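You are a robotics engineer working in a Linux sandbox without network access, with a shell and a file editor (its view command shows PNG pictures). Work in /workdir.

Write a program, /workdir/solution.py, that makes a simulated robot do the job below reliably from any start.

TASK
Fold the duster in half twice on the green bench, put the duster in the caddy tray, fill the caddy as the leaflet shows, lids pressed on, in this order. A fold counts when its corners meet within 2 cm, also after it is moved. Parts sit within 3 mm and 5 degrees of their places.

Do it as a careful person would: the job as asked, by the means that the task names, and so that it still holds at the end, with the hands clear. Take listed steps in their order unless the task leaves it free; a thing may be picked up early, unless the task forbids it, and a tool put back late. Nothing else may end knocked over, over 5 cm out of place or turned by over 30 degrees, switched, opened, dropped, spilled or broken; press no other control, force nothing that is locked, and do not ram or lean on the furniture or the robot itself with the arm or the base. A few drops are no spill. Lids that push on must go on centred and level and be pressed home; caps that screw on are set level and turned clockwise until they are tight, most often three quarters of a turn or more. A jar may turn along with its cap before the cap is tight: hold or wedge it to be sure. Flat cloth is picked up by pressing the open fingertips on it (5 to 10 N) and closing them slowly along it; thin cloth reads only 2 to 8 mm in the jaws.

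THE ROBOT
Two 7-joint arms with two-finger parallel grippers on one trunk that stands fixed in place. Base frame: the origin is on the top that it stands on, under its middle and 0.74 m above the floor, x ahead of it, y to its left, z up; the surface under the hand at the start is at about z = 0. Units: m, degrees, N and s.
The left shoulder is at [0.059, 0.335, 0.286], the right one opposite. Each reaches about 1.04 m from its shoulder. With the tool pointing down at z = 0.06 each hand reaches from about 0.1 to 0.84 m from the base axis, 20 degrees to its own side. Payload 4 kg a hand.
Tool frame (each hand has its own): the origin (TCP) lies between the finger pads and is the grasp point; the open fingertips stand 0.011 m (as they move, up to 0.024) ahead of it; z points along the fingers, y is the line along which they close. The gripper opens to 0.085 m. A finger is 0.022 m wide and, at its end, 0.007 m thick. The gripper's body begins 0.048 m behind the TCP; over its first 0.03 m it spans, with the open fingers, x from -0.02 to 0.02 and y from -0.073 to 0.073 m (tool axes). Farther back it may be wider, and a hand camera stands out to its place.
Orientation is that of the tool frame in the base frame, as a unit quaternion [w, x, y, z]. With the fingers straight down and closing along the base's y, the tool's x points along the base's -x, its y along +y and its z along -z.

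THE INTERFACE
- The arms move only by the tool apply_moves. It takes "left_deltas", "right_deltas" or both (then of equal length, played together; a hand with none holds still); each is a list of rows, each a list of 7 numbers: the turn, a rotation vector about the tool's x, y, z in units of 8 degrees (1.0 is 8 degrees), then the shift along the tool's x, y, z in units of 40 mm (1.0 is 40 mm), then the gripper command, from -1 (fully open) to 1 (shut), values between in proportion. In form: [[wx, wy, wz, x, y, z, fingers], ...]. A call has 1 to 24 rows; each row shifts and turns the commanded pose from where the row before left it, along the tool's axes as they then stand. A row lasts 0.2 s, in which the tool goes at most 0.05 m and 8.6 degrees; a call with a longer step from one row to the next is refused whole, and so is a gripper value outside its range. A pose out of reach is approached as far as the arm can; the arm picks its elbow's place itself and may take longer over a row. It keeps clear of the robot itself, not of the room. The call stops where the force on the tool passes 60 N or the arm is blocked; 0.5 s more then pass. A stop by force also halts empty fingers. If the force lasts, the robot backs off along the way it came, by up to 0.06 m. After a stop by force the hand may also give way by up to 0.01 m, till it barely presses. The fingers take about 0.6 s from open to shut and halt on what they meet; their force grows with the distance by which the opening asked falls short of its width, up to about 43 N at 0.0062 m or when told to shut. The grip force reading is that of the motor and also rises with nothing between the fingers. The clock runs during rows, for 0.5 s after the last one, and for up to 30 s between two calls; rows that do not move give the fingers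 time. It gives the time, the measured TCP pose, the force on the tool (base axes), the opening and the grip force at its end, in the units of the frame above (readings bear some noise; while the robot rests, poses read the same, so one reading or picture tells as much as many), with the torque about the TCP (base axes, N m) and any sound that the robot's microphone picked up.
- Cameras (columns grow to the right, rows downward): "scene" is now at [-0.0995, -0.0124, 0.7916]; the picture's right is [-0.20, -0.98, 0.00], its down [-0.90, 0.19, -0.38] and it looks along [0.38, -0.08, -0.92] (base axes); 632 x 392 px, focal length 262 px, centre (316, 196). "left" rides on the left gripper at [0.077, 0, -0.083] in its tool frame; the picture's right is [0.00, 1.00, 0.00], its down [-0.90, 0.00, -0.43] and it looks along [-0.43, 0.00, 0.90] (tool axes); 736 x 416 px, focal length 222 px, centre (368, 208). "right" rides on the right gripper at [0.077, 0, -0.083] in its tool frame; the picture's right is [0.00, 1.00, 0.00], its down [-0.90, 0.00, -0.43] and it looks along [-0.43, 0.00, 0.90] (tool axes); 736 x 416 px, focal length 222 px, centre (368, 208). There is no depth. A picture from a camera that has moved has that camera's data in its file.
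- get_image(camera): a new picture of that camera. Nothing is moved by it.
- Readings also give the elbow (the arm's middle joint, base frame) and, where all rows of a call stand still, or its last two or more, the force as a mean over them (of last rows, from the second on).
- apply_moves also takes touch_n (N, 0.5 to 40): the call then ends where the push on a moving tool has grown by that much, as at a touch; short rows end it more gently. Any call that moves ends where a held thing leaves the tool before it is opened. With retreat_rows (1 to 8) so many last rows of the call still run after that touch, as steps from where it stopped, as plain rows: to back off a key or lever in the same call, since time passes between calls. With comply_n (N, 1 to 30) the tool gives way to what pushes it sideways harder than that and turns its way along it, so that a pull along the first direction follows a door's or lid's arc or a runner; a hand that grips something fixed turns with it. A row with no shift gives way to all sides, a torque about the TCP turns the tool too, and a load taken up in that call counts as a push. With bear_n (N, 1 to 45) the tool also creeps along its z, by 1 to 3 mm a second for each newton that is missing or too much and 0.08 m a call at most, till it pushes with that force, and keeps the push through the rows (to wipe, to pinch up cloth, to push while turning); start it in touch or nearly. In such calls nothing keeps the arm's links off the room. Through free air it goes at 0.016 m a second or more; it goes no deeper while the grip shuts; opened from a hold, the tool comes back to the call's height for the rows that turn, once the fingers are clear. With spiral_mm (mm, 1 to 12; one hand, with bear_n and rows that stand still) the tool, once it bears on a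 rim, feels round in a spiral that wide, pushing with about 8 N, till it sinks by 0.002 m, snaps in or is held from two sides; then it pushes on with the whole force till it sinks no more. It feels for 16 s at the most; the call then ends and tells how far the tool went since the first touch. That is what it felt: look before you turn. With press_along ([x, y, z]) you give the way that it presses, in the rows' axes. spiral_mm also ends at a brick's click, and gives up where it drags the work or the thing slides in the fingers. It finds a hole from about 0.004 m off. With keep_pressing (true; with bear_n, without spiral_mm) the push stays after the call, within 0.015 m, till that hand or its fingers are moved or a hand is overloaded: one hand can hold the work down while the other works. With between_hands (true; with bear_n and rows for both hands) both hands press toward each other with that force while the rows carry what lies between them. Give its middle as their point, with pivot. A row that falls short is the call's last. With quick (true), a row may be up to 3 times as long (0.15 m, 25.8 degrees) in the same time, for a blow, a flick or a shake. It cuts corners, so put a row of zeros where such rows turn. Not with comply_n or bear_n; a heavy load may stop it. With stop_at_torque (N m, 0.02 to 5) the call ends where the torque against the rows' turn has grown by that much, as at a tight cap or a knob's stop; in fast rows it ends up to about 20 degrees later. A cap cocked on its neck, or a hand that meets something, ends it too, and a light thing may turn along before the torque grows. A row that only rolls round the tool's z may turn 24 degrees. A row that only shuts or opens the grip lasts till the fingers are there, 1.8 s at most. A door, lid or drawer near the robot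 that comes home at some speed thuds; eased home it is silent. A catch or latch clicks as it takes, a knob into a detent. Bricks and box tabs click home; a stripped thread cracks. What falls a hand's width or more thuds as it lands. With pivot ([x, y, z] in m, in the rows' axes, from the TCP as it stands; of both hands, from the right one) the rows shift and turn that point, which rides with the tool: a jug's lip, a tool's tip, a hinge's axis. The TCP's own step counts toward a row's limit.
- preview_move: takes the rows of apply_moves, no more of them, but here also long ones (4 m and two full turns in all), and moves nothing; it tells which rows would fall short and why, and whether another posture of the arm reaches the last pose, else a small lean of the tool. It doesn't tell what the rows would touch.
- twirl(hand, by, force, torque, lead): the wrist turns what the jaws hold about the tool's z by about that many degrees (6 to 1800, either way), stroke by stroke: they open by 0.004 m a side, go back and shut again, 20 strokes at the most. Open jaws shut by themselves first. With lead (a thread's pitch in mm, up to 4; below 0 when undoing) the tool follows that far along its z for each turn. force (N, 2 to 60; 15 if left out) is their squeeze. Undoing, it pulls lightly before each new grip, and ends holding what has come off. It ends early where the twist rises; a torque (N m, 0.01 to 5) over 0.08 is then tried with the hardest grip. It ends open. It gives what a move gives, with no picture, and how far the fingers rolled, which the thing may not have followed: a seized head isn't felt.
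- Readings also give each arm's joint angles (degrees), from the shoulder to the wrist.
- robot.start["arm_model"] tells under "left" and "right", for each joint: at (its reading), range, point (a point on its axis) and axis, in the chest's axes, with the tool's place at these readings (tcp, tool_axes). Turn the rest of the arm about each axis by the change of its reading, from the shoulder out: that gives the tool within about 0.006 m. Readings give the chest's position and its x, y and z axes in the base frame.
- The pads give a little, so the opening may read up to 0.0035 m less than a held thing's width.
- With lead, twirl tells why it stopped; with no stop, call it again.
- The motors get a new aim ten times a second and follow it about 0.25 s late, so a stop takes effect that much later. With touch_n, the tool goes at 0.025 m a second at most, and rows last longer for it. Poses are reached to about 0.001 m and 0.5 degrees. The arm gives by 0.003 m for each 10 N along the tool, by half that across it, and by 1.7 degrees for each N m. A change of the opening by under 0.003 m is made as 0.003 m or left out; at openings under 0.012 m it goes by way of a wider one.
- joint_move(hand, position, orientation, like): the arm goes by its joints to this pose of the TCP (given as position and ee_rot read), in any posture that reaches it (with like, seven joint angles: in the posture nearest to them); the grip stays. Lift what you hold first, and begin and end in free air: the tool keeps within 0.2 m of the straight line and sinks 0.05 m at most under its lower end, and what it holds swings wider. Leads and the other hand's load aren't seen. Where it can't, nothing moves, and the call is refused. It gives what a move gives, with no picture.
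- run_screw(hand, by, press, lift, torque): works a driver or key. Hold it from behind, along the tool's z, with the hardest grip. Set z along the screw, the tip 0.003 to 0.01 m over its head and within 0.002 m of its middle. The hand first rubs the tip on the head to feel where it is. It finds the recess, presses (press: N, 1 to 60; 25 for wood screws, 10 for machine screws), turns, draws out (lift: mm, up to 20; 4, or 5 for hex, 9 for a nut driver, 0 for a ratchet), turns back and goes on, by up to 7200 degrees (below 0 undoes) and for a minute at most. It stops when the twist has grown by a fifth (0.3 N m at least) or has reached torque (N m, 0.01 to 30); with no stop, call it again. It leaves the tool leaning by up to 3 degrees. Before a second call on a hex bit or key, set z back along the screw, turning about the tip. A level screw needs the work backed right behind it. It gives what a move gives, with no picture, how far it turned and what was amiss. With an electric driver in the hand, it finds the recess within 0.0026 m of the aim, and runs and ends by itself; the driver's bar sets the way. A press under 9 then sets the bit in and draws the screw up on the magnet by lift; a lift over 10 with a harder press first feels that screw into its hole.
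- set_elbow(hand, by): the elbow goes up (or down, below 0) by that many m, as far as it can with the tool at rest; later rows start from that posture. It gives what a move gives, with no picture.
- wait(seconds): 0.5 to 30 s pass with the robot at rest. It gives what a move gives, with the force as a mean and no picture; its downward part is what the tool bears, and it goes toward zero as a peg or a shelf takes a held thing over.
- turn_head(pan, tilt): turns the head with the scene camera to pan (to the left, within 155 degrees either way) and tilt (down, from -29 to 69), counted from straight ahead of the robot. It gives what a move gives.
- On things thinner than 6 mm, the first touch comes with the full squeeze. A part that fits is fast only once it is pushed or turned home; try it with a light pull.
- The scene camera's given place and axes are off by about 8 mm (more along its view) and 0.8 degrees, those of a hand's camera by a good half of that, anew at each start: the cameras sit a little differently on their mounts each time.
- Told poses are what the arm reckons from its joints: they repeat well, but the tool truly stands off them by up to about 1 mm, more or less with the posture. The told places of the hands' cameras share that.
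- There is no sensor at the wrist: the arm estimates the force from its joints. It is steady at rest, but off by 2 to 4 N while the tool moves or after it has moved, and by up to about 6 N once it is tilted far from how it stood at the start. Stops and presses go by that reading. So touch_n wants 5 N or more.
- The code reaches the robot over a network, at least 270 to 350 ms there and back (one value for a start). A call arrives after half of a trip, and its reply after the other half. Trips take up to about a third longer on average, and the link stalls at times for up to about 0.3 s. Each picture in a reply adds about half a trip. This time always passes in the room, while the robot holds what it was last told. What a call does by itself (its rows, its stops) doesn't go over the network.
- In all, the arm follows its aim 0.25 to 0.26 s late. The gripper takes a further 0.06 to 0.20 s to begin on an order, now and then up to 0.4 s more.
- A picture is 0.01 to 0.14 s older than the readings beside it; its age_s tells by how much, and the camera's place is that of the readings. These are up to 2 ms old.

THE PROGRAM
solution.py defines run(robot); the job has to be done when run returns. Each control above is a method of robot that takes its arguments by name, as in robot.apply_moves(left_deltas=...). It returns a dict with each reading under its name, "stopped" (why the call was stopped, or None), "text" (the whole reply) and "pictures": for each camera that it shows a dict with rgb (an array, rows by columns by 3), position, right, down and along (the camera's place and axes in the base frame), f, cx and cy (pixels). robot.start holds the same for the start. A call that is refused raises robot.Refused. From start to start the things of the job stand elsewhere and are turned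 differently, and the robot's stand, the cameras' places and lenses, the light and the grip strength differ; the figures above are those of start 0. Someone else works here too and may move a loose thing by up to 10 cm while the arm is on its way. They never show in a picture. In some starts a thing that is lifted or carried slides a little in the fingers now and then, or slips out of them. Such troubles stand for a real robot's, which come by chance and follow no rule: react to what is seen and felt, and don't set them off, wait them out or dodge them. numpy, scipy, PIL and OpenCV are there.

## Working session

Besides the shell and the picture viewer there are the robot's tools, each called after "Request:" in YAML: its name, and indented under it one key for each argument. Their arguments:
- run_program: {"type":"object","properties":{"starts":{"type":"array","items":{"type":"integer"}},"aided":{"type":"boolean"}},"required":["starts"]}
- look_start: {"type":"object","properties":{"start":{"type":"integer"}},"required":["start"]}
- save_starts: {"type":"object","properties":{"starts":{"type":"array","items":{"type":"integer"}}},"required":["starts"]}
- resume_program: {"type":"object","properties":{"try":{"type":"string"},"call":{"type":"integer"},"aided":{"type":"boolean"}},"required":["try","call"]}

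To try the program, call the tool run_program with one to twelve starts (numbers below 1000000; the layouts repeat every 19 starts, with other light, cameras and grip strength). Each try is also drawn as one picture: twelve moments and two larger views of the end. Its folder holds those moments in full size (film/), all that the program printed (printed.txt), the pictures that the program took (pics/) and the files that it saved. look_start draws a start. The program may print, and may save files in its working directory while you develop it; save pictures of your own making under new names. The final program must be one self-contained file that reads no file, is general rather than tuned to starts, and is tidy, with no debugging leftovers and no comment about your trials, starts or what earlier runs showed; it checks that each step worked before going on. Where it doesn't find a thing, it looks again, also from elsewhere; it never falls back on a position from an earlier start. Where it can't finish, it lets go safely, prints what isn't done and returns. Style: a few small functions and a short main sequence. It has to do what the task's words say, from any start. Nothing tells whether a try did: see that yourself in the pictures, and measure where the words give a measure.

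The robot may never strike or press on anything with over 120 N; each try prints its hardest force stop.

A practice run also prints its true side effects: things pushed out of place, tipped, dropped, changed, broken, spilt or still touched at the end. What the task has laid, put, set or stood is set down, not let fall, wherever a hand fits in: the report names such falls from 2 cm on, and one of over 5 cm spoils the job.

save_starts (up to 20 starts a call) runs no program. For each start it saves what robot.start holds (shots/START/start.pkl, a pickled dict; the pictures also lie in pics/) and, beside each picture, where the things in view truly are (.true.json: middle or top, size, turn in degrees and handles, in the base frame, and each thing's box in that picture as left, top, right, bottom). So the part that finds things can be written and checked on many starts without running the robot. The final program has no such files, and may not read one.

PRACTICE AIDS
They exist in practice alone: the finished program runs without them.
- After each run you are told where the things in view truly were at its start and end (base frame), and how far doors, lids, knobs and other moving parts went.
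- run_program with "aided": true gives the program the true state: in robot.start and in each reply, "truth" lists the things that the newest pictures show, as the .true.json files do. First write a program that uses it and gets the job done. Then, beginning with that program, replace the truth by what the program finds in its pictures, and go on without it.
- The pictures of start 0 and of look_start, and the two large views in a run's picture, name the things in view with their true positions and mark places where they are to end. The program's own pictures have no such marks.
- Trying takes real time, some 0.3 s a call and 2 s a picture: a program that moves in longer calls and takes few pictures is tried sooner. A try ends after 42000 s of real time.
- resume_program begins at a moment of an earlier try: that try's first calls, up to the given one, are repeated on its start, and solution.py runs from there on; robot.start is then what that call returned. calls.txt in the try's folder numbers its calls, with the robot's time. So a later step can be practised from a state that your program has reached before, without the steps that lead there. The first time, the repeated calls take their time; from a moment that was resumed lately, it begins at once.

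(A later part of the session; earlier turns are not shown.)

```bash
cd /workdir && for s in 0 1 2 3 4 5; do echo "== $s"; dev/lg.sh 021 $s 190 | grep -vE "calibrate|caddy|agree (0.9|1.0)|^ *(find|survey|parts)" | grep -E "VIEW|TROUBLE|END|pinched [0-9]+ \[\(|regrip|agree|call" | uniq -c | cut -c6- | head -24; done
```

```text
== 0
 1 VIEW 29 t 65 L None [378,527] [164,109,160,173] bl [28,1,15,2] w 16 hem 41 open 0.25 3h3 2-54
 1   agree 0.89
 1   pinched 37 [(0.0035,13),(0.0016,17)]
 1   call 39 stopped in row 18 (left hand): the held thing left the tool
 1 TROUBLE stopped in row 18 (left hand): the held thing left the tool
 1 VIEW 51 t 119 L None [540,331] [110,138,153,139] bl [1,12,18,25] w 13 hem 39 open 0.2 2-32 0h3 1h2
 1 TROUBLE the arms cannot work together there
 1 VIEW 62 t 134 L None [537,333] [116,132,135,135] bl [4,21,6,17] w 12 hem 29 open 0.2 2-39 0h2 1-2
 1 TROUBLE the arms cannot work together there
 1 VIEW 73 t 149 L None [537,334] [114,133,136,134] bl [4,19,6,17] w 12 hem 29 open 0.2 2-39 0h2 1-2
 1 TROUBLE the arms cannot work together there
 1 VIEW 83 t 162 L None [537,334] [114,133,135,133] bl [3,19,8,16] w 12 hem 29 open 0.2 2-39 0h2 1-2
 1 TROUBLE the arms cannot work together there
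 1 VIEW 93 t 175 L None [537,334] [114,132,135,135] bl [4,19,6,17] w 12 hem 29 open 0.2 2-38 0h2 1-2
 1 TROUBLE the arms cannot work together there
 1 VIEW 104 t 189 L None [537,334] [114,133,136,134] bl [3,19,6,17] w 12 hem 29 open 0.2 2-39 0h2 1-2
 1 TROUBLE the arms cannot work together there
 1 VIEW 115 t 203 L None [537,334] [116,131,135,134] bl [5,19,6,17] w 12 hem 29 open 0.2 2-38 0h2 1-2
 1 TROUBLE the arms cannot work together there
 1 VIEW 126 t 217 L None [537,334] [106,136,144,134] bl [1,16,13,18] w 8 hem 29 open 0.2 2-38 0h2 1-2
 1 TROUBLE the arms cannot work together there
 1 END the duster is not folded and in the tray
== 1
 1 VIEW 32 t 76 L None [396,514] [29,186,216,150] bl [0,2,44,15] w 17 hem 46 open 0.2 3h1 1-4
 1 TROUBLE the hands have no room there
 1 VIEW 42 t 88 L None [396,513] [28,186,215,150] bl [1,2,44,15] w 17 hem 45 open 0.2 3h1 1-5
 1 TROUBLE the hands have no room there
 1 VIEW 52 t 100 L None [396,513] [29,185,214,150] bl [1,1,44,15] w 17 hem 45 open 0.2 3h1 1-7
 1 TROUBLE the hands have no room there
 1 VIEW 62 t 111 L None [396,513] [29,188,216,150] bl [1,2,46,15] w 18 hem 45 open 0.2 3h1 1-6
 1 TROUBLE the hands have no room there
 1 VIEW 72 t 123 L None [396,513] [29,185,215,150] bl [1,2,44,15] w 17 hem 45 open 0.2 3h2 1-6
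 1 TROUBLE the hands have no room there
 1 VIEW 82 t 134 L None [396,513] [28,187,216,151] bl [0,2,45,16] w 18 hem 45 open 0.2 3h1 1-6
 1 TROUBLE the hands have no room there
 1 VIEW 92 t 146 L None [396,513] [27,188,216,150] bl [0,2,45,15] w 18 hem 45 open 0.2 3h1 1-4
 1 TROUBLE the hands have no room there
 1 VIEW 102 t 157 L None [396,513] [29,186,214,150] bl [0,2,44,15] w 17 hem 45 open 0.2 3h1 1-6
 1 TROUBLE the hands have no room there
 1 VIEW 112 t 169 L None [396,513] [29,186,215,150] bl [0,1,44,15] w 18 hem 45 open 0.2 3h1 1-4
 1 TROUBLE the hands have no room there
 1 END the duster is not folded and in the tray
== 2
 1 VIEW 29 t 67 L None [392,509] [139,146,159,162] bl [4,26,12,1] w 29 hem 40 open 0.25 0-9 3h2 2-40
 1 TROUBLE the hands have no room there
 1 VIEW 39 t 79 L None [391,508] [137,148,160,160] bl [3,27,13,1] w 29 hem 39 open 0.25 0-9 3h2 2-40
 1 TROUBLE the arms cannot work together there
 1 VIEW 50 t 94 L None [391,508] [137,146,159,161] bl [3,26,13,1] w 29 hem 39 open 0.25 0-9 3h2 2-40
 1 TROUBLE the arms cannot work together there
 1 VIEW 61 t 108 L None [391,508] [137,148,160,161] bl [3,27,14,1] w 29 hem 39 open 0.25 0-9 3h2 2-40
 1 TROUBLE the arms cannot work together there
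 1 VIEW 72 t 123 L None [391,508] [138,146,159,161] bl [3,26,12,1] w 29 hem 39 open 0.25 0-9 3h3 2-40
 1 TROUBLE the hands have no room there
 1 VIEW 82 t 135 L None [392,508] [136,147,160,161] bl [3,26,14,1] w 29 hem 39 open 0.25 0-9 3h2 2-40
 1 TROUBLE the hands have no room there
 1 VIEW 92 t 147 L None [391,508] [137,146,160,160] bl [2,26,13,1] w 30 hem 39 open 0.25 0-8 3h3 2-40
 1 TROUBLE the hands have no room there
 1 VIEW 102 t 158 L None [391,508] [137,147,159,160] bl [2,27,13,1] w 29 hem 39 open 0.25 0-9 3h2 2-40
 1 TROUBLE the arms cannot work together there
 1 VIEW 112 t 173 L None [391,508] [136,148,160,160] bl [2,28,14,1] w 29 hem 39 open 0.25 0-9 3h3 2-40
 1 TROUBLE the hands have no room there
 1 END the duster is not folded and in the tray
== 3
 1 VIEW 32 t 74 L None [347,518] open 0.23 3-65 3h1 2-31 1-49
 1   agree 0.89
 1   pinched 40 [(0.0029,18),(0.0025,23)]
 1   call 44 stopped in row 8 (left hand): the held thing left the tool
 1 TROUBLE stopped in row 8 (left hand): the held thing left the tool
 1 VIEW 63 t 147 L None [623,352] [141,140,126,171] bl [17,20,20,20] w 10 hem 63 open 0.22 0-56 0-14 1h2
 1 VIEW 81 t 188 L None [367,521] [150,126,172,135] bl [33,16,19,16] w 26 hem 61 open 0.23 1h2 1-54 2-14 0-57
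 1   pinched 89 [(0.0025,14),(0.0055,44)]
 1   call 95 right hand out of reach,approached as far as the arm can row 1 (row 1: the arm can't take that pose from this posture; short by 0.0 m and 3.0 degrees)
 1 TROUBLE right hand out of reach,approached as far as the arm can: row 1 (row 1: the arm can't take that pose from this posture; short by 0.0 m and 3.0 degrees)
 1 VIEW 105 t 254 L None [361,447] [321,156,98,216] bl [17,29,13,4] w 23 hem 29 open 0.37 3-15 0h1 1-2
 1   pinched 114 [(0.0021,16),(0.0015,18)]
 1 VIEW 127 t 311 L None [432,461] [275,280,296,295] bl [6,7,11,5] w 15 hem 6 open 0.92 off [21,6,14,7] z[15,15,4,30]
 1 VIEW 142 t 337 L 1 [475,445] [294,287,291,296] bl [10,3,8,3] w 4 hem 6 open 0.96 off [23,9,10,6] z[15,15,3,30]
 1 VIEW 156 t 359 L 1 [506,502] [292,291,292,294] bl [8,4,10,2] w 7 hem 6 open 0.97 off [23,8,12,4] z[15,15,3,30]
 1 VIEW 170 t 380 L 1 [475,443] [295,288,289,297] bl [9,4,9,2] w 5 hem 6 open 0.96 off [23,7,11,6] z[15,15,3,29]
 1   pinched 179 [(0.0025,3),(0.0051,3)]
 1 VIEW 193 t 437 L 2 [472,378] [145,301,151,297] bl [1,11,9,3] w 6 hem 8 open 0.49 GAP [18,31] z[18,1,3,28]
 1   pinched 201 [(0.0065,3),(0.0072,6)]
 1 END the duster is not folded and in the tray
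== 4
 1 VIEW 34 t 88 L None [389,499] [27,184,223,154] bl [2,6,35,19] w 15 hem 39 open 0.21 3h3 2-68
 1   pinched 42 [(0.0027,7),(0.0023,10)]
 1 VIEW 55 t 140 L None [399,479] [287,235,294,250] bl [17,17,5,5] w 21 hem 47 open 0.8 0h3 1h2
 1   pinched 63 [(0.0023,0),(0.0019,21)]
 1 VIEW 76 t 194 L 1 [427,460] [290,292,295,294] bl [8,8,6,3] w 5 hem 6 open 0.98 off [14,15,7,4] z[16,15,1,13]
 1   pinched 84 [(0.0023,3),(0.0023,4)]
 1 VIEW 98 t 243 L 2 [470,379] [145,300,150,297] bl [1,6,15,3] w 9 hem 8 open 0.5 GAP [16,15] z[17,19,6,2]
 1   pinched 106 [(0.0053,6),(0.0053,6)]
 1 VIEW 120 t 302 L None [423,368] [150,168,149,153] bl [4,5,19,3] w 2 hem 17 open 0.28 GAP 34 [[-24,22,1],[-19,2,24],[0,0,10],[-2,2,4]]
== 5
 1 VIEW 31 t 86 L None [412,487] [181,183,107,155] bl [2,49,3,19] w 22 hem 23 open 0.25 0-6 3-3 2-43 1-9
 1 VIEW 45 t 110 L None [500,427] [230,193,311,162] bl [0,10,6,21] w 20 hem 6 open 0.52 0h3 3-55 2-44 1-36 1-53
 1   pinched 53 [(0.0069,17),(0.002,23)]
 1   call 55 stopped in row 18 (left hand): the arm was blocked
 1 TROUBLE stopped in row 18 (left hand): the arm was blocked
 1 VIEW 67 t 163 L None [549,458] [185,123,188,127] bl [31,17,16,19] w 27 hem 24 open 0.24 3h2 2-114
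 1 VIEW 81 t 184 L None [579,442] [202,122,191,119] bl [23,12,28,26] w 21 hem 26 open 0.24 0h4 3h2 2-95
 1   pinched 90 [(0.0043,0),(0.0024,22)]
 1 VIEW 103 t 239 L None [367,467] open 0.41 3h0
 1 VIEW 117 t 264 L None [485,410] [301,121,275,308] bl [22,9,4,16] w 18 hem 5 open 0.66 0h3 3h1 1-56 1-55 1-70
 1   pinched 125 [(0.0024,0),(0.0024,0)]
 1 VIEW 138 t 311 L None [408,476] [297,191,301,300] bl [12,9,4,3] w 19 hem 5 open 0.83 off [10,55,5,4] z[1,1,5,7]
 1   pinched 146 [(0.0024,0),(0.0024,1)]
 1 VIEW 159 t 363 L 1 [434,453] [288,296,293,293] bl [2,2,6,4] w 4 hem 6 open 0.98 off [5,6,3,2] z[13,1,1,16]
 1   pinched 167 [(0.0024,3),(0.006,3)]
 1 VIEW 181 t 414 L 2 [467,374] [132,296,153,299] bl [8,4,9,4] w 5 hem 9 open 0.48 GAP [12,19] z[6,1,1,17]
 1   pinched 189 [(0.0071,6),(0.0028,6)]
 1   regrip [0.0036,0.0043]
 1 END the duster is not folded and in the tray
```

```bash
cd /workdir && for s in 6 8 9 10 11 12; do echo "== $s"; dev/lg.sh 021 $s 170 | grep -E "VIEW|TROUBLE|END|pinched [0-9]+ \[\(|regrip|call|hung|laid|kept" | awk '/TROUBLE/{n++} n<3{print}' | head -24; done; cat dev/t_views.py | head -40
```

```text
== 6
VIEW 32 t 91 L None [365,521] [160,129,155,188] bl [32,1,16,1] w 25 hem 35 open 0.25 3-66 3h2 2-32
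  pinched 40 [(0.0032,14),(0.0038,19)]
  call 42 stopped in row 22 (left hand): the held thing left the tool
TROUBLE stopped in row 22 (left hand): the held thing left the tool
VIEW 54 t 153 L None [575,362] [145,119,148,142] bl [17,16,8,30] w 23 hem 6 open 0.2 GAP 76 [[31,20,1],[-35,36,1],[0,0,1],[33,6,16]]
VIEW 68 t 175 L None [581,385] [138,130,144,148] bl [11,19,8,28] w 18 hem 21 open 0.21 2-47 3-16
VIEW 82 t 195 L None [581,384] [140,133,142,144] bl [11,21,9,26] w 17 hem 21 open 0.21 2-48 3-16
VIEW 96 t 216 L None [581,384] [141,133,143,145] bl [11,21,8,27] w 18 hem 20 open 0.21 2-48 3-15
VIEW 110 t 237 L None [580,384] [142,133,141,144] bl [12,21,8,26] w 16 hem 19 open 0.21 2-48 3-15
VIEW 124 t 257 L None [581,384] [141,134,142,144] bl [11,21,8,25] w 16 hem 20 open 0.21 2-48 3-14
VIEW 138 t 278 L None [581,384] [141,133,142,144] bl [11,21,8,26] w 17 hem 20 open 0.21 2-48 3-14
VIEW 152 t 299 L None [581,384] [142,133,142,144] bl [12,21,8,26] w 17 hem 22 open 0.21 2-48 3-14
END the duster is not folded and in the tray
== 8
VIEW 29 t 63 L None [340,538] [166,115,178,160] bl [30,3,19,0] w 16 hem 38 open 0.25 0-15 3h1 2-38
TROUBLE the hands have no room there
VIEW 38 t 73 L None [340,537] [168,115,179,159] bl [32,4,20,0] w 16 hem 40 open 0.25 3h1 2-40 2-71
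  pinched 46 [(0.0084,7),(0.0024,7)]
VIEW 59 t 124 L None [385,490] [283,189,288,296] bl [13,7,8,5] w 22 hem 60 open 0.76 3-1 0h4 1h4
TROUBLE the arms cannot work together there
VIEW 70 t 138 L None [386,489] [279,189,290,295] bl [11,4,10,4] w 16 hem 60 open 0.76 3-1 0h4 1h3
== 9
VIEW 31 t 94 L None [393,525] [196,127,96,157] bl [29,16,5,3] w 19 hem 31 open 0.22 0-28 3h2 1-5
TROUBLE the hands have no room there
VIEW 41 t 105 L None [392,524] [198,132,94,154] bl [31,16,8,3] w 20 hem 33 open 0.22 3h3 1-7
TROUBLE the hands have no room there
VIEW 50 t 115 L None [393,524] [197,129,93,155] bl [31,17,6,3] w 19 hem 32 open 0.22 1-6 3h3
== 10
VIEW 30 t 71 L None [447,510] [238,5,185,203] bl [43,27,31,20] w 21 hem 27 open 0.22 3h2 2-83 1-48 1-20
  pinched 38 [(0.002,0),(0.0023,20)]
VIEW 51 t 126 L None [396,470] [268,286,300,273] bl [1,13,8,5] w 8 hem 5 open 0.93 off [21,12,5,1] z[1,1,1,1]
  pinched 59 [(0.0023,0),(0.002,36)]
VIEW 72 t 183 L None [411,450] [290,246,290,250] bl [3,2,3,5] w 2 hem 42 open 0.84 off [28,28,5,7] z[3,5,13,13]
TROUBLE the hands have no room there
VIEW 82 t 195 L None [411,450] [290,245,289,250] bl [3,3,3,3] w 3 hem 42 open 0.84 off [28,27,5,6] z[3,5,13,13]
TROUBLE the hands have no room there
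VIEW 92 t 206 L None [411,451] [290,245,289,250] bl [3,2,3,3] w 3 hem 42 open 0.84 off [28,27,6,6] z[3,5,13,13]
== 11
VIEW 31 t 91 L None [388,478] [164,212,119,123] bl [3,39,9,13] w 21 hem 36 open 0.25 0-16 3h2
VIEW 44 t 114 L None [471,431] [192,260,167,299] bl [22,32,28,3] w 24 hem 20 open 0.54 0h2 3-55 3h1 1-2
  pinched 53 [(0.0043,29),(0.0051,1)]
VIEW 66 t 175 L 1 [421,463] [292,292,293,289] bl [4,3,3,1] w 2 hem 5 open 0.99 off [3,3,3,3] z[1,2,1,1]
  pinched 75 [(0.0023,3),(0.0023,3)]
    hung 80 [[-269,4,14],[23,1,18],[25,0,14],[-271,-10,8]]
VIEW 89 t 225 L 2 [471,379] [145,297,149,297] bl [0,4,5,4] w 2 hem 7 open 0.5 GAP [4,4] z[1,1,1,1]
  pinched 97 [(0.0062,2),(0.0055,6)]
    hung 101 [[-12,18,15],[12,14,12],[11,14,6],[-6,14,7]]
VIEW 111 t 287 L 4 [420,369] [151,155,151,155] bl [4,3,6,4] w 1 hem 7 open 0.26 GAP 18 [[-17,4,2],[-1,-1,8],[0,0,4],[-4,-1,1]]
  pinched 119 [(0.0047,2),(0.0062,7)]
    hung 124 [[63,80,1],[2,16,155],[2,14,148],[74,85,5]]
    laid 126 [[-69,77,11],[1,16,40],[1,14,33],[-61,84,18]]
VIEW 135 t 351 L None [392,108] [211,154,207,143] bl [12,24,30,28] w 23 hem 60 open 0.31 2-151 0-93
== 12
VIEW 31 t 76 L None [399,493] [31,191,205,150] bl [2,3,51,12] w 21 hem 52 open 0.21 3-2 2-34
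VIEW 45 t 103 L None [536,414] [216,205,189,236] bl [2,28,5,24] w 20 hem 42 open 0.44 0h2 3h2 1-29
TROUBLE the arms cannot work together there
VIEW 54 t 115 L None [536,414] [215,203,189,235] bl [2,27,5,24] w 22 hem 42 open 0.44 0h2 3h2 1-29
TROUBLE the arms cannot work together there
VIEW 63 t 128 L None [536,414] [216,205,188,235] bl [2,28,5,23] w 21 hem 42 open 0.44 0h2 3h1 1-29
# montage of all overviews of runs: t_views.py run starts...
import sys; sys.path.insert(0,'/workdir/dev')
from t_top import *
import re
out=[]
for s in sys.argv[2].split(','):
    run=f'runs/{sys.argv[1]}_start{s}'; r=Rec(ns,run)
    calls_=[int(m) for m in re.findall(r'VIEW (\d+)',open(run+'/log.txt').read())]
    if len(sys.argv)>3: calls_=calls_[slice(*[int(x) if x else None for x in sys.argv[3].split(':')])]
    for n in calls_:
        I=[i for i,x in enumerate(r.shots) if x['cam']=='left' and x['call']<=n][-2:]
        P=[r.pic(i) for i in I]; d=[t for t in r.shots[I[-1]]['truth'] if t['name']=='duster']
        if not d: continue
        d=d[0]; V=TopView(P,d['centre']); out.append(show(V,P[1:],d['own_corners'],text=f'{s}/{n}'))
cv2.imwrite('v/a.png',grid(out[:20],int(sys.argv[4]) if len(sys.argv)>4 else 5))
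```

```bash
cd /workdir && python3 dev/t_views.py 021 0,1,2,3,4,5,6,8,9,10,11,12 0:1 4
```

```text
(no output)
```

View /workdir/v/a.png

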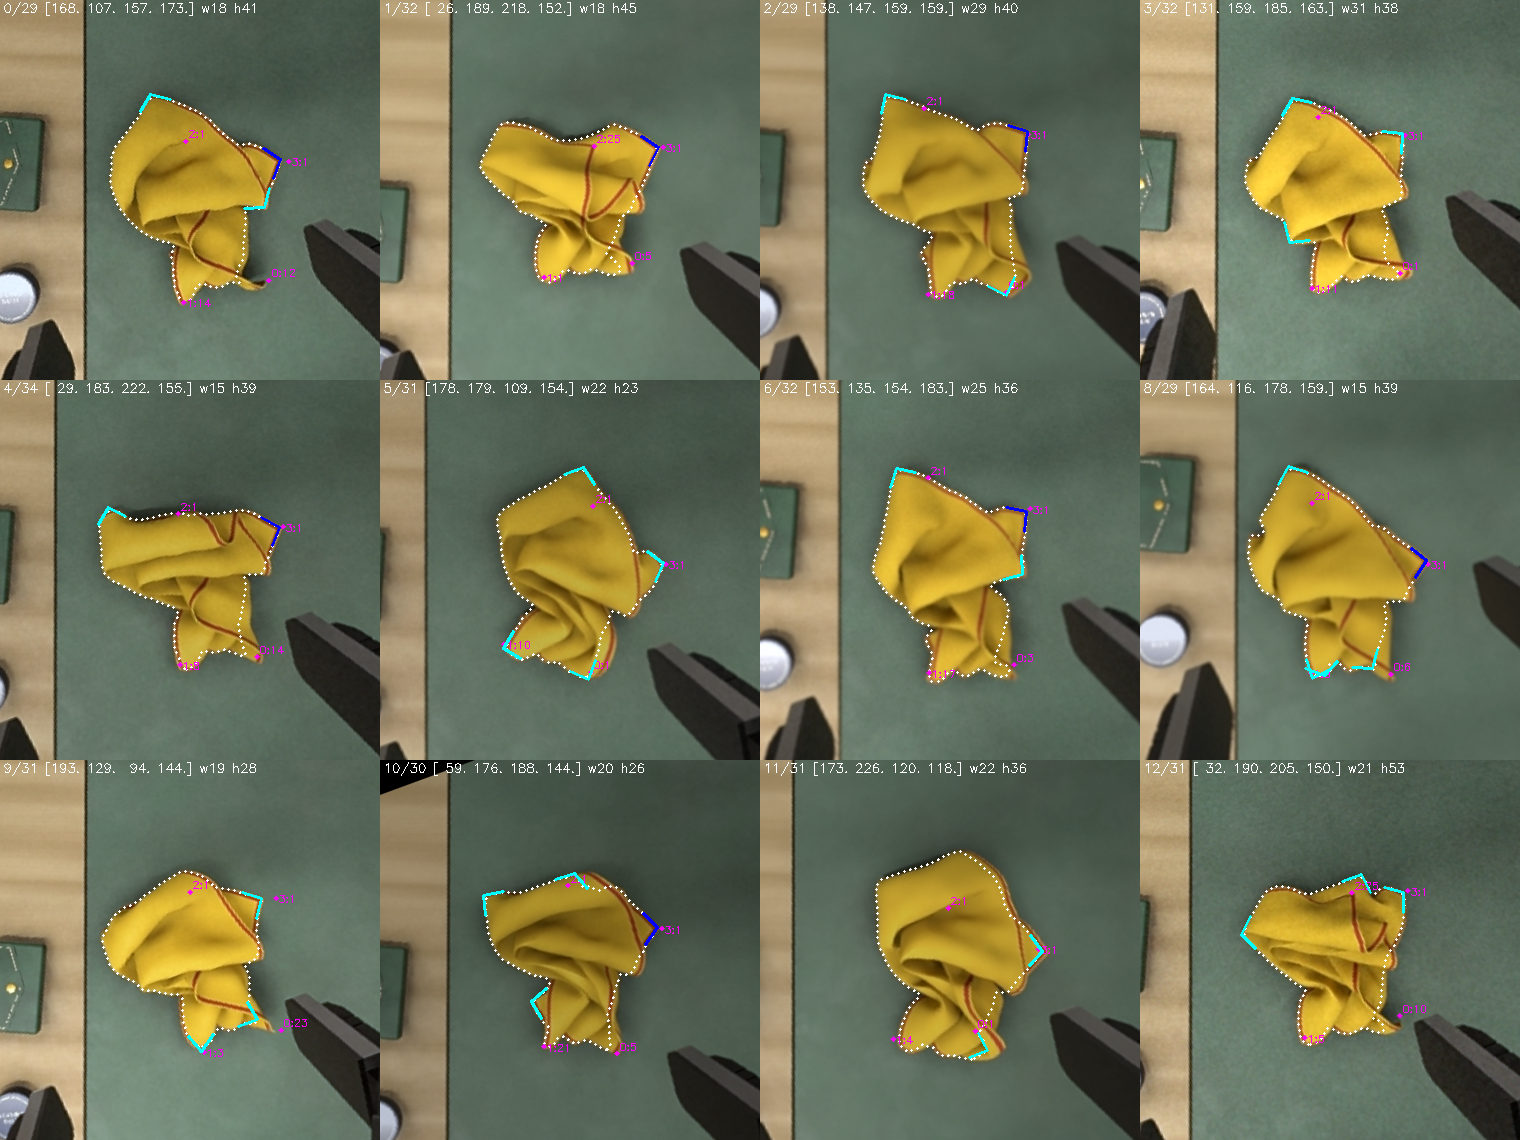

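```bash
cd /workdir && python3 dev/t_views.py 021 5,11,12,4,10 1:5 5; dev/lg.sh 021 12 170 | grep -E "VIEW|pinched [0-9]+ \[\(|regrip|hung|laid|kept" | tail -12
```

```text
VIEW 96 t 212 L None [419,460] [257,249,253,292] bl [16,9,12,7] w 12 hem 20 open 0.77 0-14 1h1
  pinched 104 [(0.0043,0),(0.0027,1)]
VIEW 117 t 275 L 1 [420,441] [290,290,294,296] bl [9,4,4,4] w 3 hem 6 open 0.99 off [10,10,2,8] z[1,16,1,13]
  pinched 125 [(0.0043,3),(0.0024,3)]
    hung 130 [[-269,0,16],[21,12,21],[19,-5,16],[-274,-15,14]]
VIEW 139 t 326 L 2 [470,377] [146,298,148,296] bl [1,8,9,4] w 7 hem 7 open 0.5 GAP [18,32] z[1,20,3,1]
  pinched 147 [(0.0059,6),(0.0059,6)]
    hung 151 [[-11,21,24],[25,16,26],[15,13,10],[1,1,8]]
    kept 153 [[113,22,12],[111,10,41],[129,11,30],[104,7,18]]
  regrip [0.0043,0.0049]
    hung 159 [[-13,15,38],[34,15,44],[20,-6,31],[-8,6,35]]
VIEW 169 t 409 L None [405,84] [152,171,149,157] bl [1,7,15,7] w 10 hem 14 open 0.27 GAP 29 [[-21,9,29],[-20,1,57],[0,0,42],[-24,-5,35]]
```

View /workdir/v/a.png

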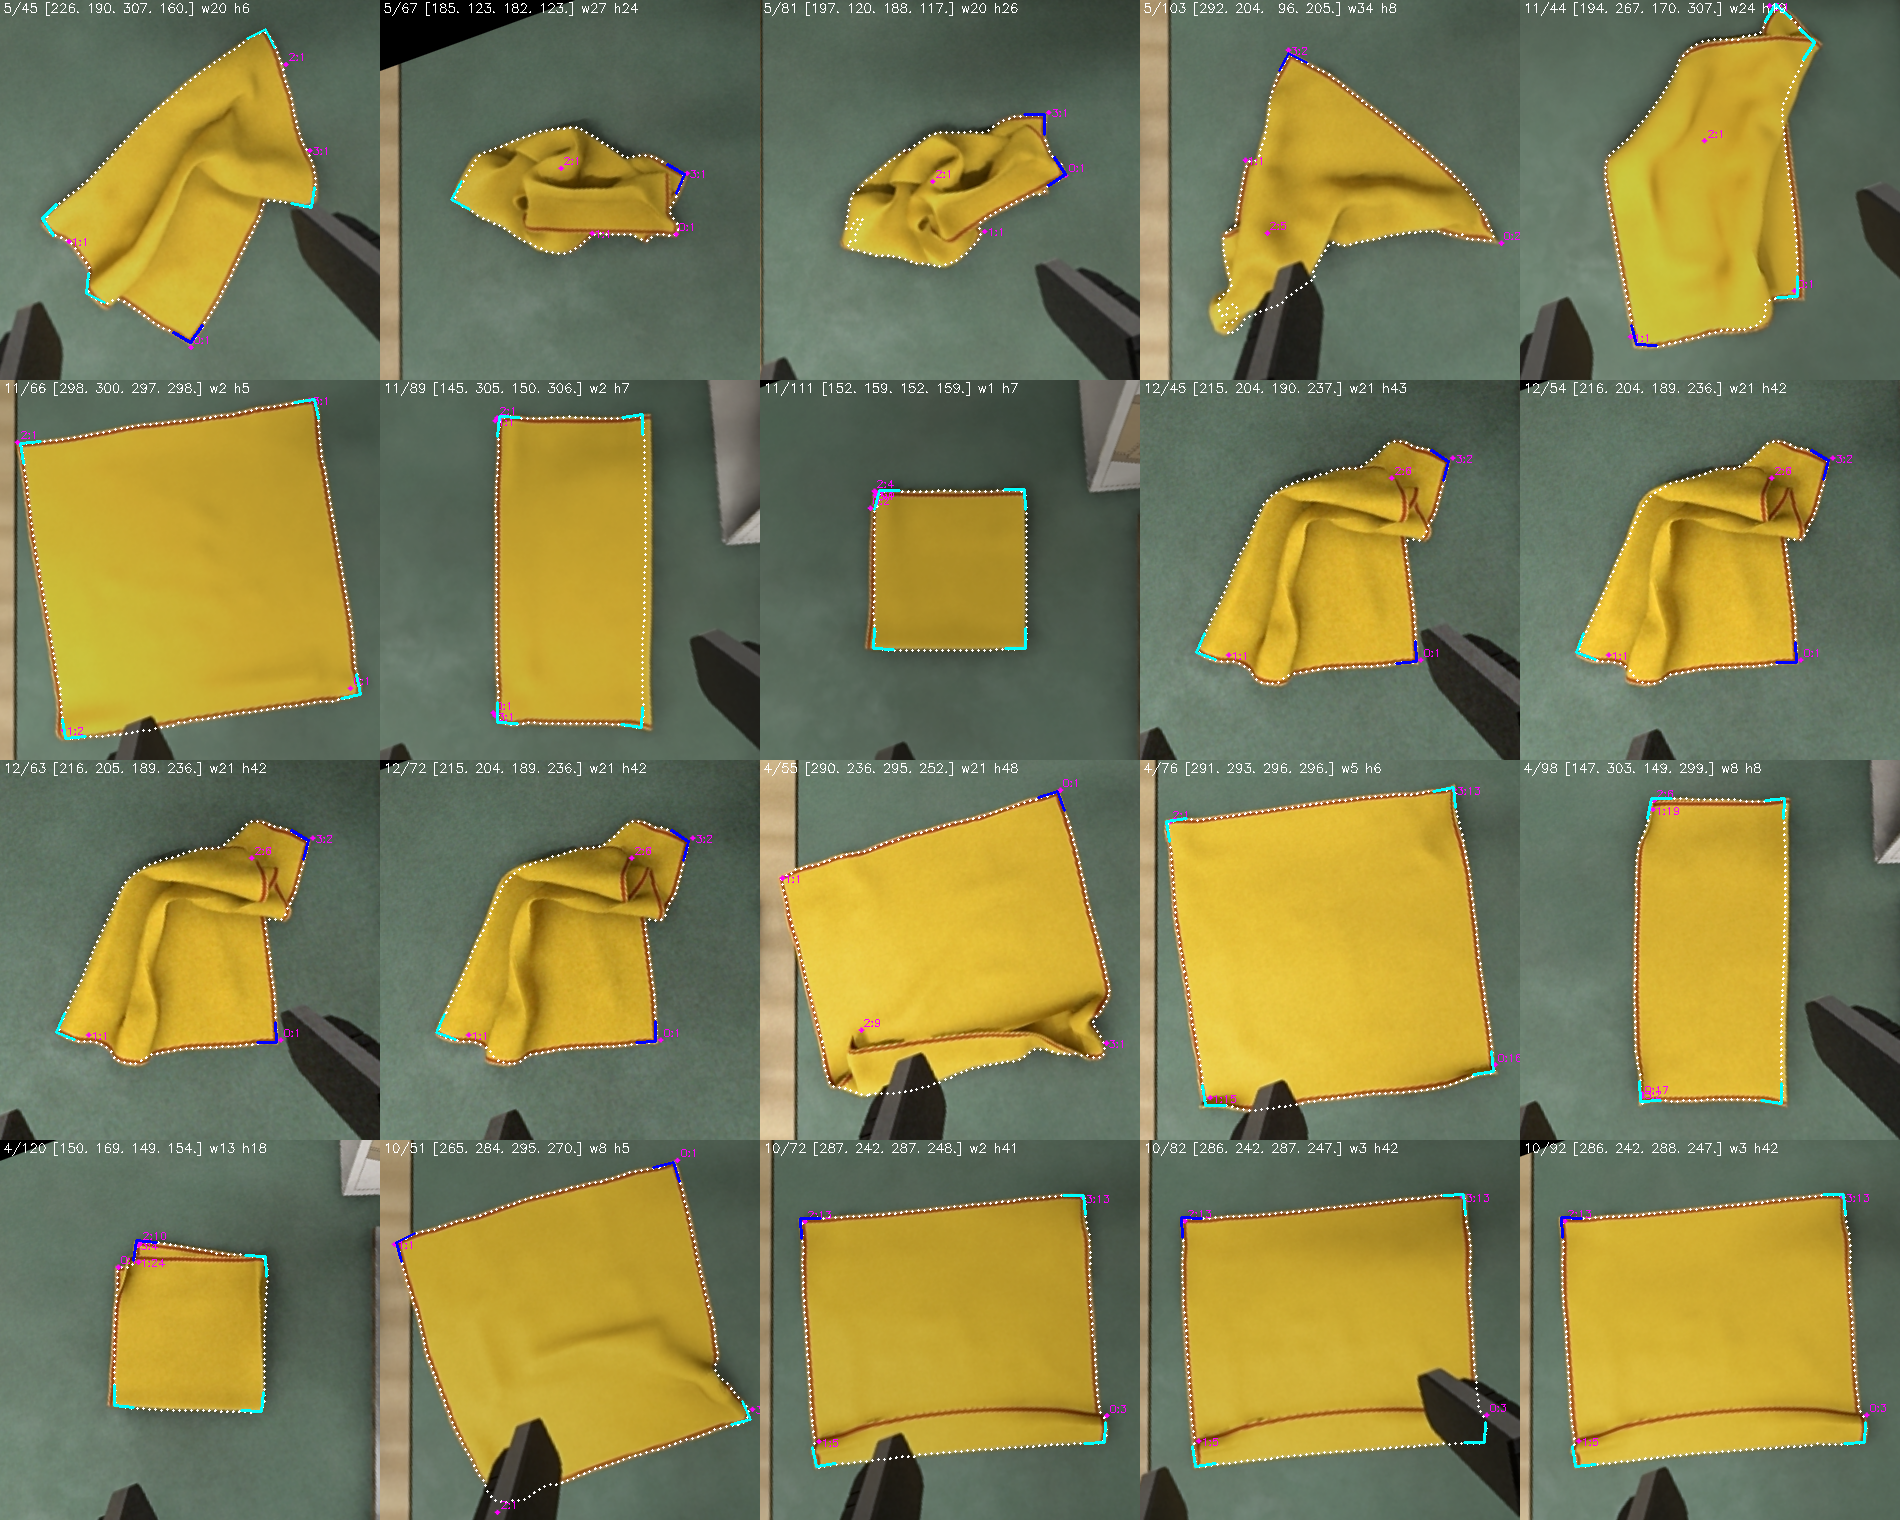

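```bash
cd /workdir && cat dev/exp10.py | cut -c1-220 | head -60; dev/lg.sh 019 7 200 | tail -14; python3 - <<'E'
import pickle
f=open('runs/021_start11/calls.pkl','rb'); i=-1
while True:
    try: n,kw,d=pickle.load(f)
    except EOFError: break
    i+=1
    if i in (66,89,111) and 'truth' in d:
        T=d['truth']; T=T['things'] if isinstance(T,dict) else T
        print(i,[t for t in T if t['name']=='duster'])
E
ls runs/021_start11/pics | tail -24 | grep png | tr '\n' ' '
```

```text
import os
def T(rig,tag,cam='scene',ref=None):
    rig.robot.get_image(camera=cam); t=true_things(rig,'duster')
    if not t: log(tag,'unseen'); return
    C=np.array(t[0]['own_corners']); D=norm(C[:,None]-C)
    log(tag,rig.robot.n,'t',rig.robot.t,'open',t[0]['lies_open'],'top',t[0]['top_z'],mm(C-(C[2]*[1,1,0] if ref is None else ref)),'near',mm(np.sort(D)[:,1]),'max',mm(D.max()),'c2',mm(C[2]))
    return C,np.array(t[0]['corners']),np.array(t[0]['centre'])
def pinch2(rig,grips,onward,opening,bear=8):
    low={h:shifted(f,Z*(0.004+0.011*abs(f[2,0]))) for h,f in grips.items()}
    rig.jaws(dict.fromkeys(grips,opening))
    rig.line_up({h:[shifted(low[h],0.05*Z),low[h],*(s[h] for s in onward)] for h in grips})
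    rig.glide({h:[low[h]] for h in grips},0.08)
    g=1-2*opening/FULL_OPEN; fingers=np.r_[np.full(3,g),np.linspace(g,1,int(opening/.0045)),1]
    rig.opening.update(dict.fromkeys(grips,0))
    rig.play(dict.fromkeys(grips,np.c_[np.zeros((len(fingers),6)),fingers]),bear_n=bear)
    log('  pinched',rig.robot.n,[(rig.width(h),round(angle_between(rig.tool(h)[:3,2],-Z))) for h in grips],mm(tips_of(rig,list(grips))))
def lay_path(L,drag,end):
    return [(0,L+.02),(.01,L),(.04,L-.015),(.07,L-.04),(L+drag-.04,end+.025),(L+drag,end)]
def bar(rig,middle,angle,span,z,tw,square=False):
    lean=8 if span<.2 else 3
    return holding(rig,level(middle,z)+np.outer([.5,-.5],span*heading(angle)),(0,tw),(lean,lean if tw else -lean),square)
def dab(rig,p,yaw,forces):
    rig.jaws({'left':0}); low=holding(rig,[level(p,.004)],yaw)['left']; rig.travel('left',shifted(low,.04*Z),low)
    for f in forces:
        rig.glide({'left':[low]},.06); rig.play({'left':[[0]*6+[1]]*15},bear_n=f); rig.glide({'left':[shifted(low,.04*Z)]},.06); T(rig,f'dab{f}','left')
def above(rig,x,y,z=.25):
    stand_back(rig,min(.05,y-rig.room.board[1,3]-.35)); rig.jaws({'left':FULL_OPEN}); rig.travel('left',pose([x,y,z],downward(200,-15)))
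def folds(rig,c,C,m,op=(.04,.045,.035),ins=(.018,.016),tw=(0,180),drag=.06):
    cy=c[1]
    A,B=level((C[1]+C[2])/2),level((C[0]+C[3])/2); ang=bearing(A-B); span=norm(A-B)-2*ins[0]; mid=(A+B)/2
    end=np.array([.46,cy+.32,0]); d=-Y; start=end-d*(.13+drag)
    up=[bar(rig,mid,ang,span,.03,tw[0]),bar(rig,mid,ang,span,.15,tw[0]),bar(rig,(mid+start)/2,ang/2,span,.16,tw[0])]
    down=[bar(rig,start+s*d,0,span,z,tw[0]) for s,z in lay_path(.13,drag,.006)]
    pinch2(rig,bar(rig,mid,ang,span,0,tw[0],True),up+down,op[0]); T(rig,'pinch1','left')
    carry(rig,up+down[:1],.1); T(rig,'hang1','left')
    carry(rig,down[1:],.08); T(rig,'laid1','left')
    release(rig,HANDS,.0*d); above(rig,.43,cy+.38)
    C,K,m=T(rig,'FOLD1','left')
    A=level(C.mean(0)); ang=bearing(C[1]+C[2]-C[0]-C[3])+90; span=.144-2*ins[1]; mid=A-.070*heading(ang)
    end=np.array([.36,cy+.37,0]); d=-X; start=end-d*(.125+drag)
    up=[bar(rig,mid,ang,span,.03,tw[1]),bar(rig,(mid+start)/2,ang,span,.15,tw[1])]
    down=[bar(rig,start+s*d,90,span,z,tw[1]) for s,z in lay_path(.125,drag,.008)]
    pinch2(rig,bar(rig,mid,ang,span,0,tw[1],True),up+down,op[1]); T(rig,'pinch2','left')
    carry(rig,up+down[:1],.08); T(rig,'hang2','left')
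    carry(rig,down[1:],.08); T(rig,'laid2','left')
    release(rig,HANDS,.0*d); above(rig,.40,cy+.37,.2)
    C,K,m=T(rig,'FOLD2','left')
    mid=end; start=np.array([c[0]+.10,cy+.079,0])
    up=[bar(rig,mid,90,span,.03,tw[1]),bar(rig,mid+.04*X,90,span,.19,tw[1]),bar(rig,start-.03*X,90,span,.19,tw[1])]
    down=[bar(rig,start+s*d,90,span,z,tw[1]) for s,z in ((0,.17),(.005,.15),(.035,.135),(.07,.11),(.135,.05),(.165,.027))]
    pinch2(rig,bar(rig,mid,90,span,0,tw[1],True),up+down,op[2]); T(rig,'pinch3','left')
    carry(rig,up+down[:1],.1); T(rig,'hang3','left')
    carry(rig,down[1:],.08); T(rig,'laid3','left')
    release(rig,HANDS,.0*d); above(rig,c[0]-.02,cy+.08,.2)
    T(rig,'TRAY','left')
def run(robot):
    rig=Rig(Spy(robot)); log(os.getcwd())
    C,K,m=T(rig,'flat'); c=np.array(true_things(rig,'care caddy')[0]['centre']); rig.room=Room(pose(level(c)),pose(level(c)))
    try:
        dab(rig,C[3]+.012*unit(level(m-C[3])),200,(8,30)); C,K,m=T(rig,'flat')
pinch1 20 t 204.3 open 0.9 top 0.025 [[-222,-331,1],[-256,-36,1],[0,0,1],[24,-281,17]] near [252,259,259,252] max 399 c2 [570,539,1]
hang1 23 t 213.2 open 0.11 top 0.162 [[-298,-3,9],[-4,0,20],[0,0,16],[-285,-17,12]] near [19,6,6,19] max 298 c2 [612,405,16]
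laid1 25 t 218.9 open 0.49 top 0.023 [[-299,8,4],[-4,6,1],[0,0,1],[-291,1,6]] near [11,7,7,11] max 299 c2 [611,337,1]
FOLD1 32 t 232.0 open 0.51 top 0.015 [[-295,1,4],[-3,3,1],[0,0,2],[-288,-5,6]] near [9,4,4,9] max 295 c2 [607,343,2]
  pinched 39 [(0.006,8),(0.0037,9)] [[462,328,3],[463,221,3]]
pinch2 40 t 259.1 open 0.47 top 0.022 [[-269,3,5],[-4,1,1],[0,0,1],[-265,-4,6]] near [8,4,4,8] max 269 c2 [597,345,1]
hang2 42 t 263.9 open 0.06 top 0.155 [[-18,6,8],[-1,3,10],[0,0,3],[-12,-4,9]] near [12,8,8,12] max 20 c2 [557,330,3]
laid2 44 t 269.4 open 0.25 top 0.025 [[-14,6,3],[-2,-1,13],[0,0,12],[-6,-6,1]] near [15,2,2,14] max 18 c2 [496,335,12]
FOLD2 52 t 287.2 open 0.27 top 0.022 [[-14,7,3],[-3,0,14],[0,0,12],[-6,-6,1]] near [15,4,4,14] max 18 c2 [498,334,12]
  pinched 59 [(0.008,8),(0.0071,8)] [[360,318,4],[363,211,4]]
pinch3 60 t 313.5 open 0.24 top 0.027 [[-13,8,2],[-8,2,13],[0,0,14],[-5,-5,1]] near [13,8,8,14] max 19 c2 [489,334,14]
hang3 63 t 323.0 open 0.08 top 0.182 [[-34,17,34],[-7,7,51],[0,0,32],[-22,-4,41]] near [25,21,21,21] max 38 c2 [537,36,32]
laid3 65 t 328.7 open 0.24 top 0.048 [[-5,17,21],[-15,11,26],[0,0,34],[-17,-5,26]] near [13,13,19,16] max 26 c2 [483,29,34]
TRAY 73 t 347.1 open 0.27 top 0.042 [[-5,16,22],[-15,11,26],[0,0,34],[-17,-4,26]] near [12,12,19,15] max 24 c2 [482,28,34]
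66 [{'name': 'duster', 'centre': [0.42, 0.305, 0.001], 'corners': [[0.257, 0.428, 0.002], [0.299, 0.141, 0.001], [0.587, 0.182, 0.001], [0.545, 0.474, 0.001]], 'top_z': 0.01, 'own_corners': [[0.299, 0.141, 0.001], [0.257, 0.428, 0.002], [0.545, 0.474, 0.001], [0.587, 0.182, 0.001]], 'lies_open': 0.99}]
89 [{'name': 'duster', 'centre': [0.471, 0.225, 0.002], 'corners': [[0.323, 0.293, 0.001], [0.323, 0.151, 0.011], [0.617, 0.153, 0.014], [0.621, 0.291, 0.001]], 'top_z': 0.014, 'own_corners': [[0.326, 0.295, 0.001], [0.618, 0.293, 0.001], [0.621, 0.291, 0.001], [0.323, 0.293, 0.001]], 'lies_open': 0.5}]
111 [{'name': 'duster', 'centre': [0.422, 0.216, 0.004], 'corners': [[0.349, 0.288, 0.016], [0.349, 0.139, 0.014], [0.495, 0.142, 0.018], [0.497, 0.284, 0.004]], 'top_z': 0.018, 'own_corners': [[0.48, 0.288, 0.002], [0.496, 0.283, 0.008], [0.497, 0.284, 0.004], [0.493, 0.283, 0.001]], 'lies_open': 0.26}]
123_left.png 125_right.png 127_left.png 137_left.png 139_left.png 146_left.png 149_left.png 150_right.png 154_left.png 156_left.png 164_left.png 166_left.png 
```

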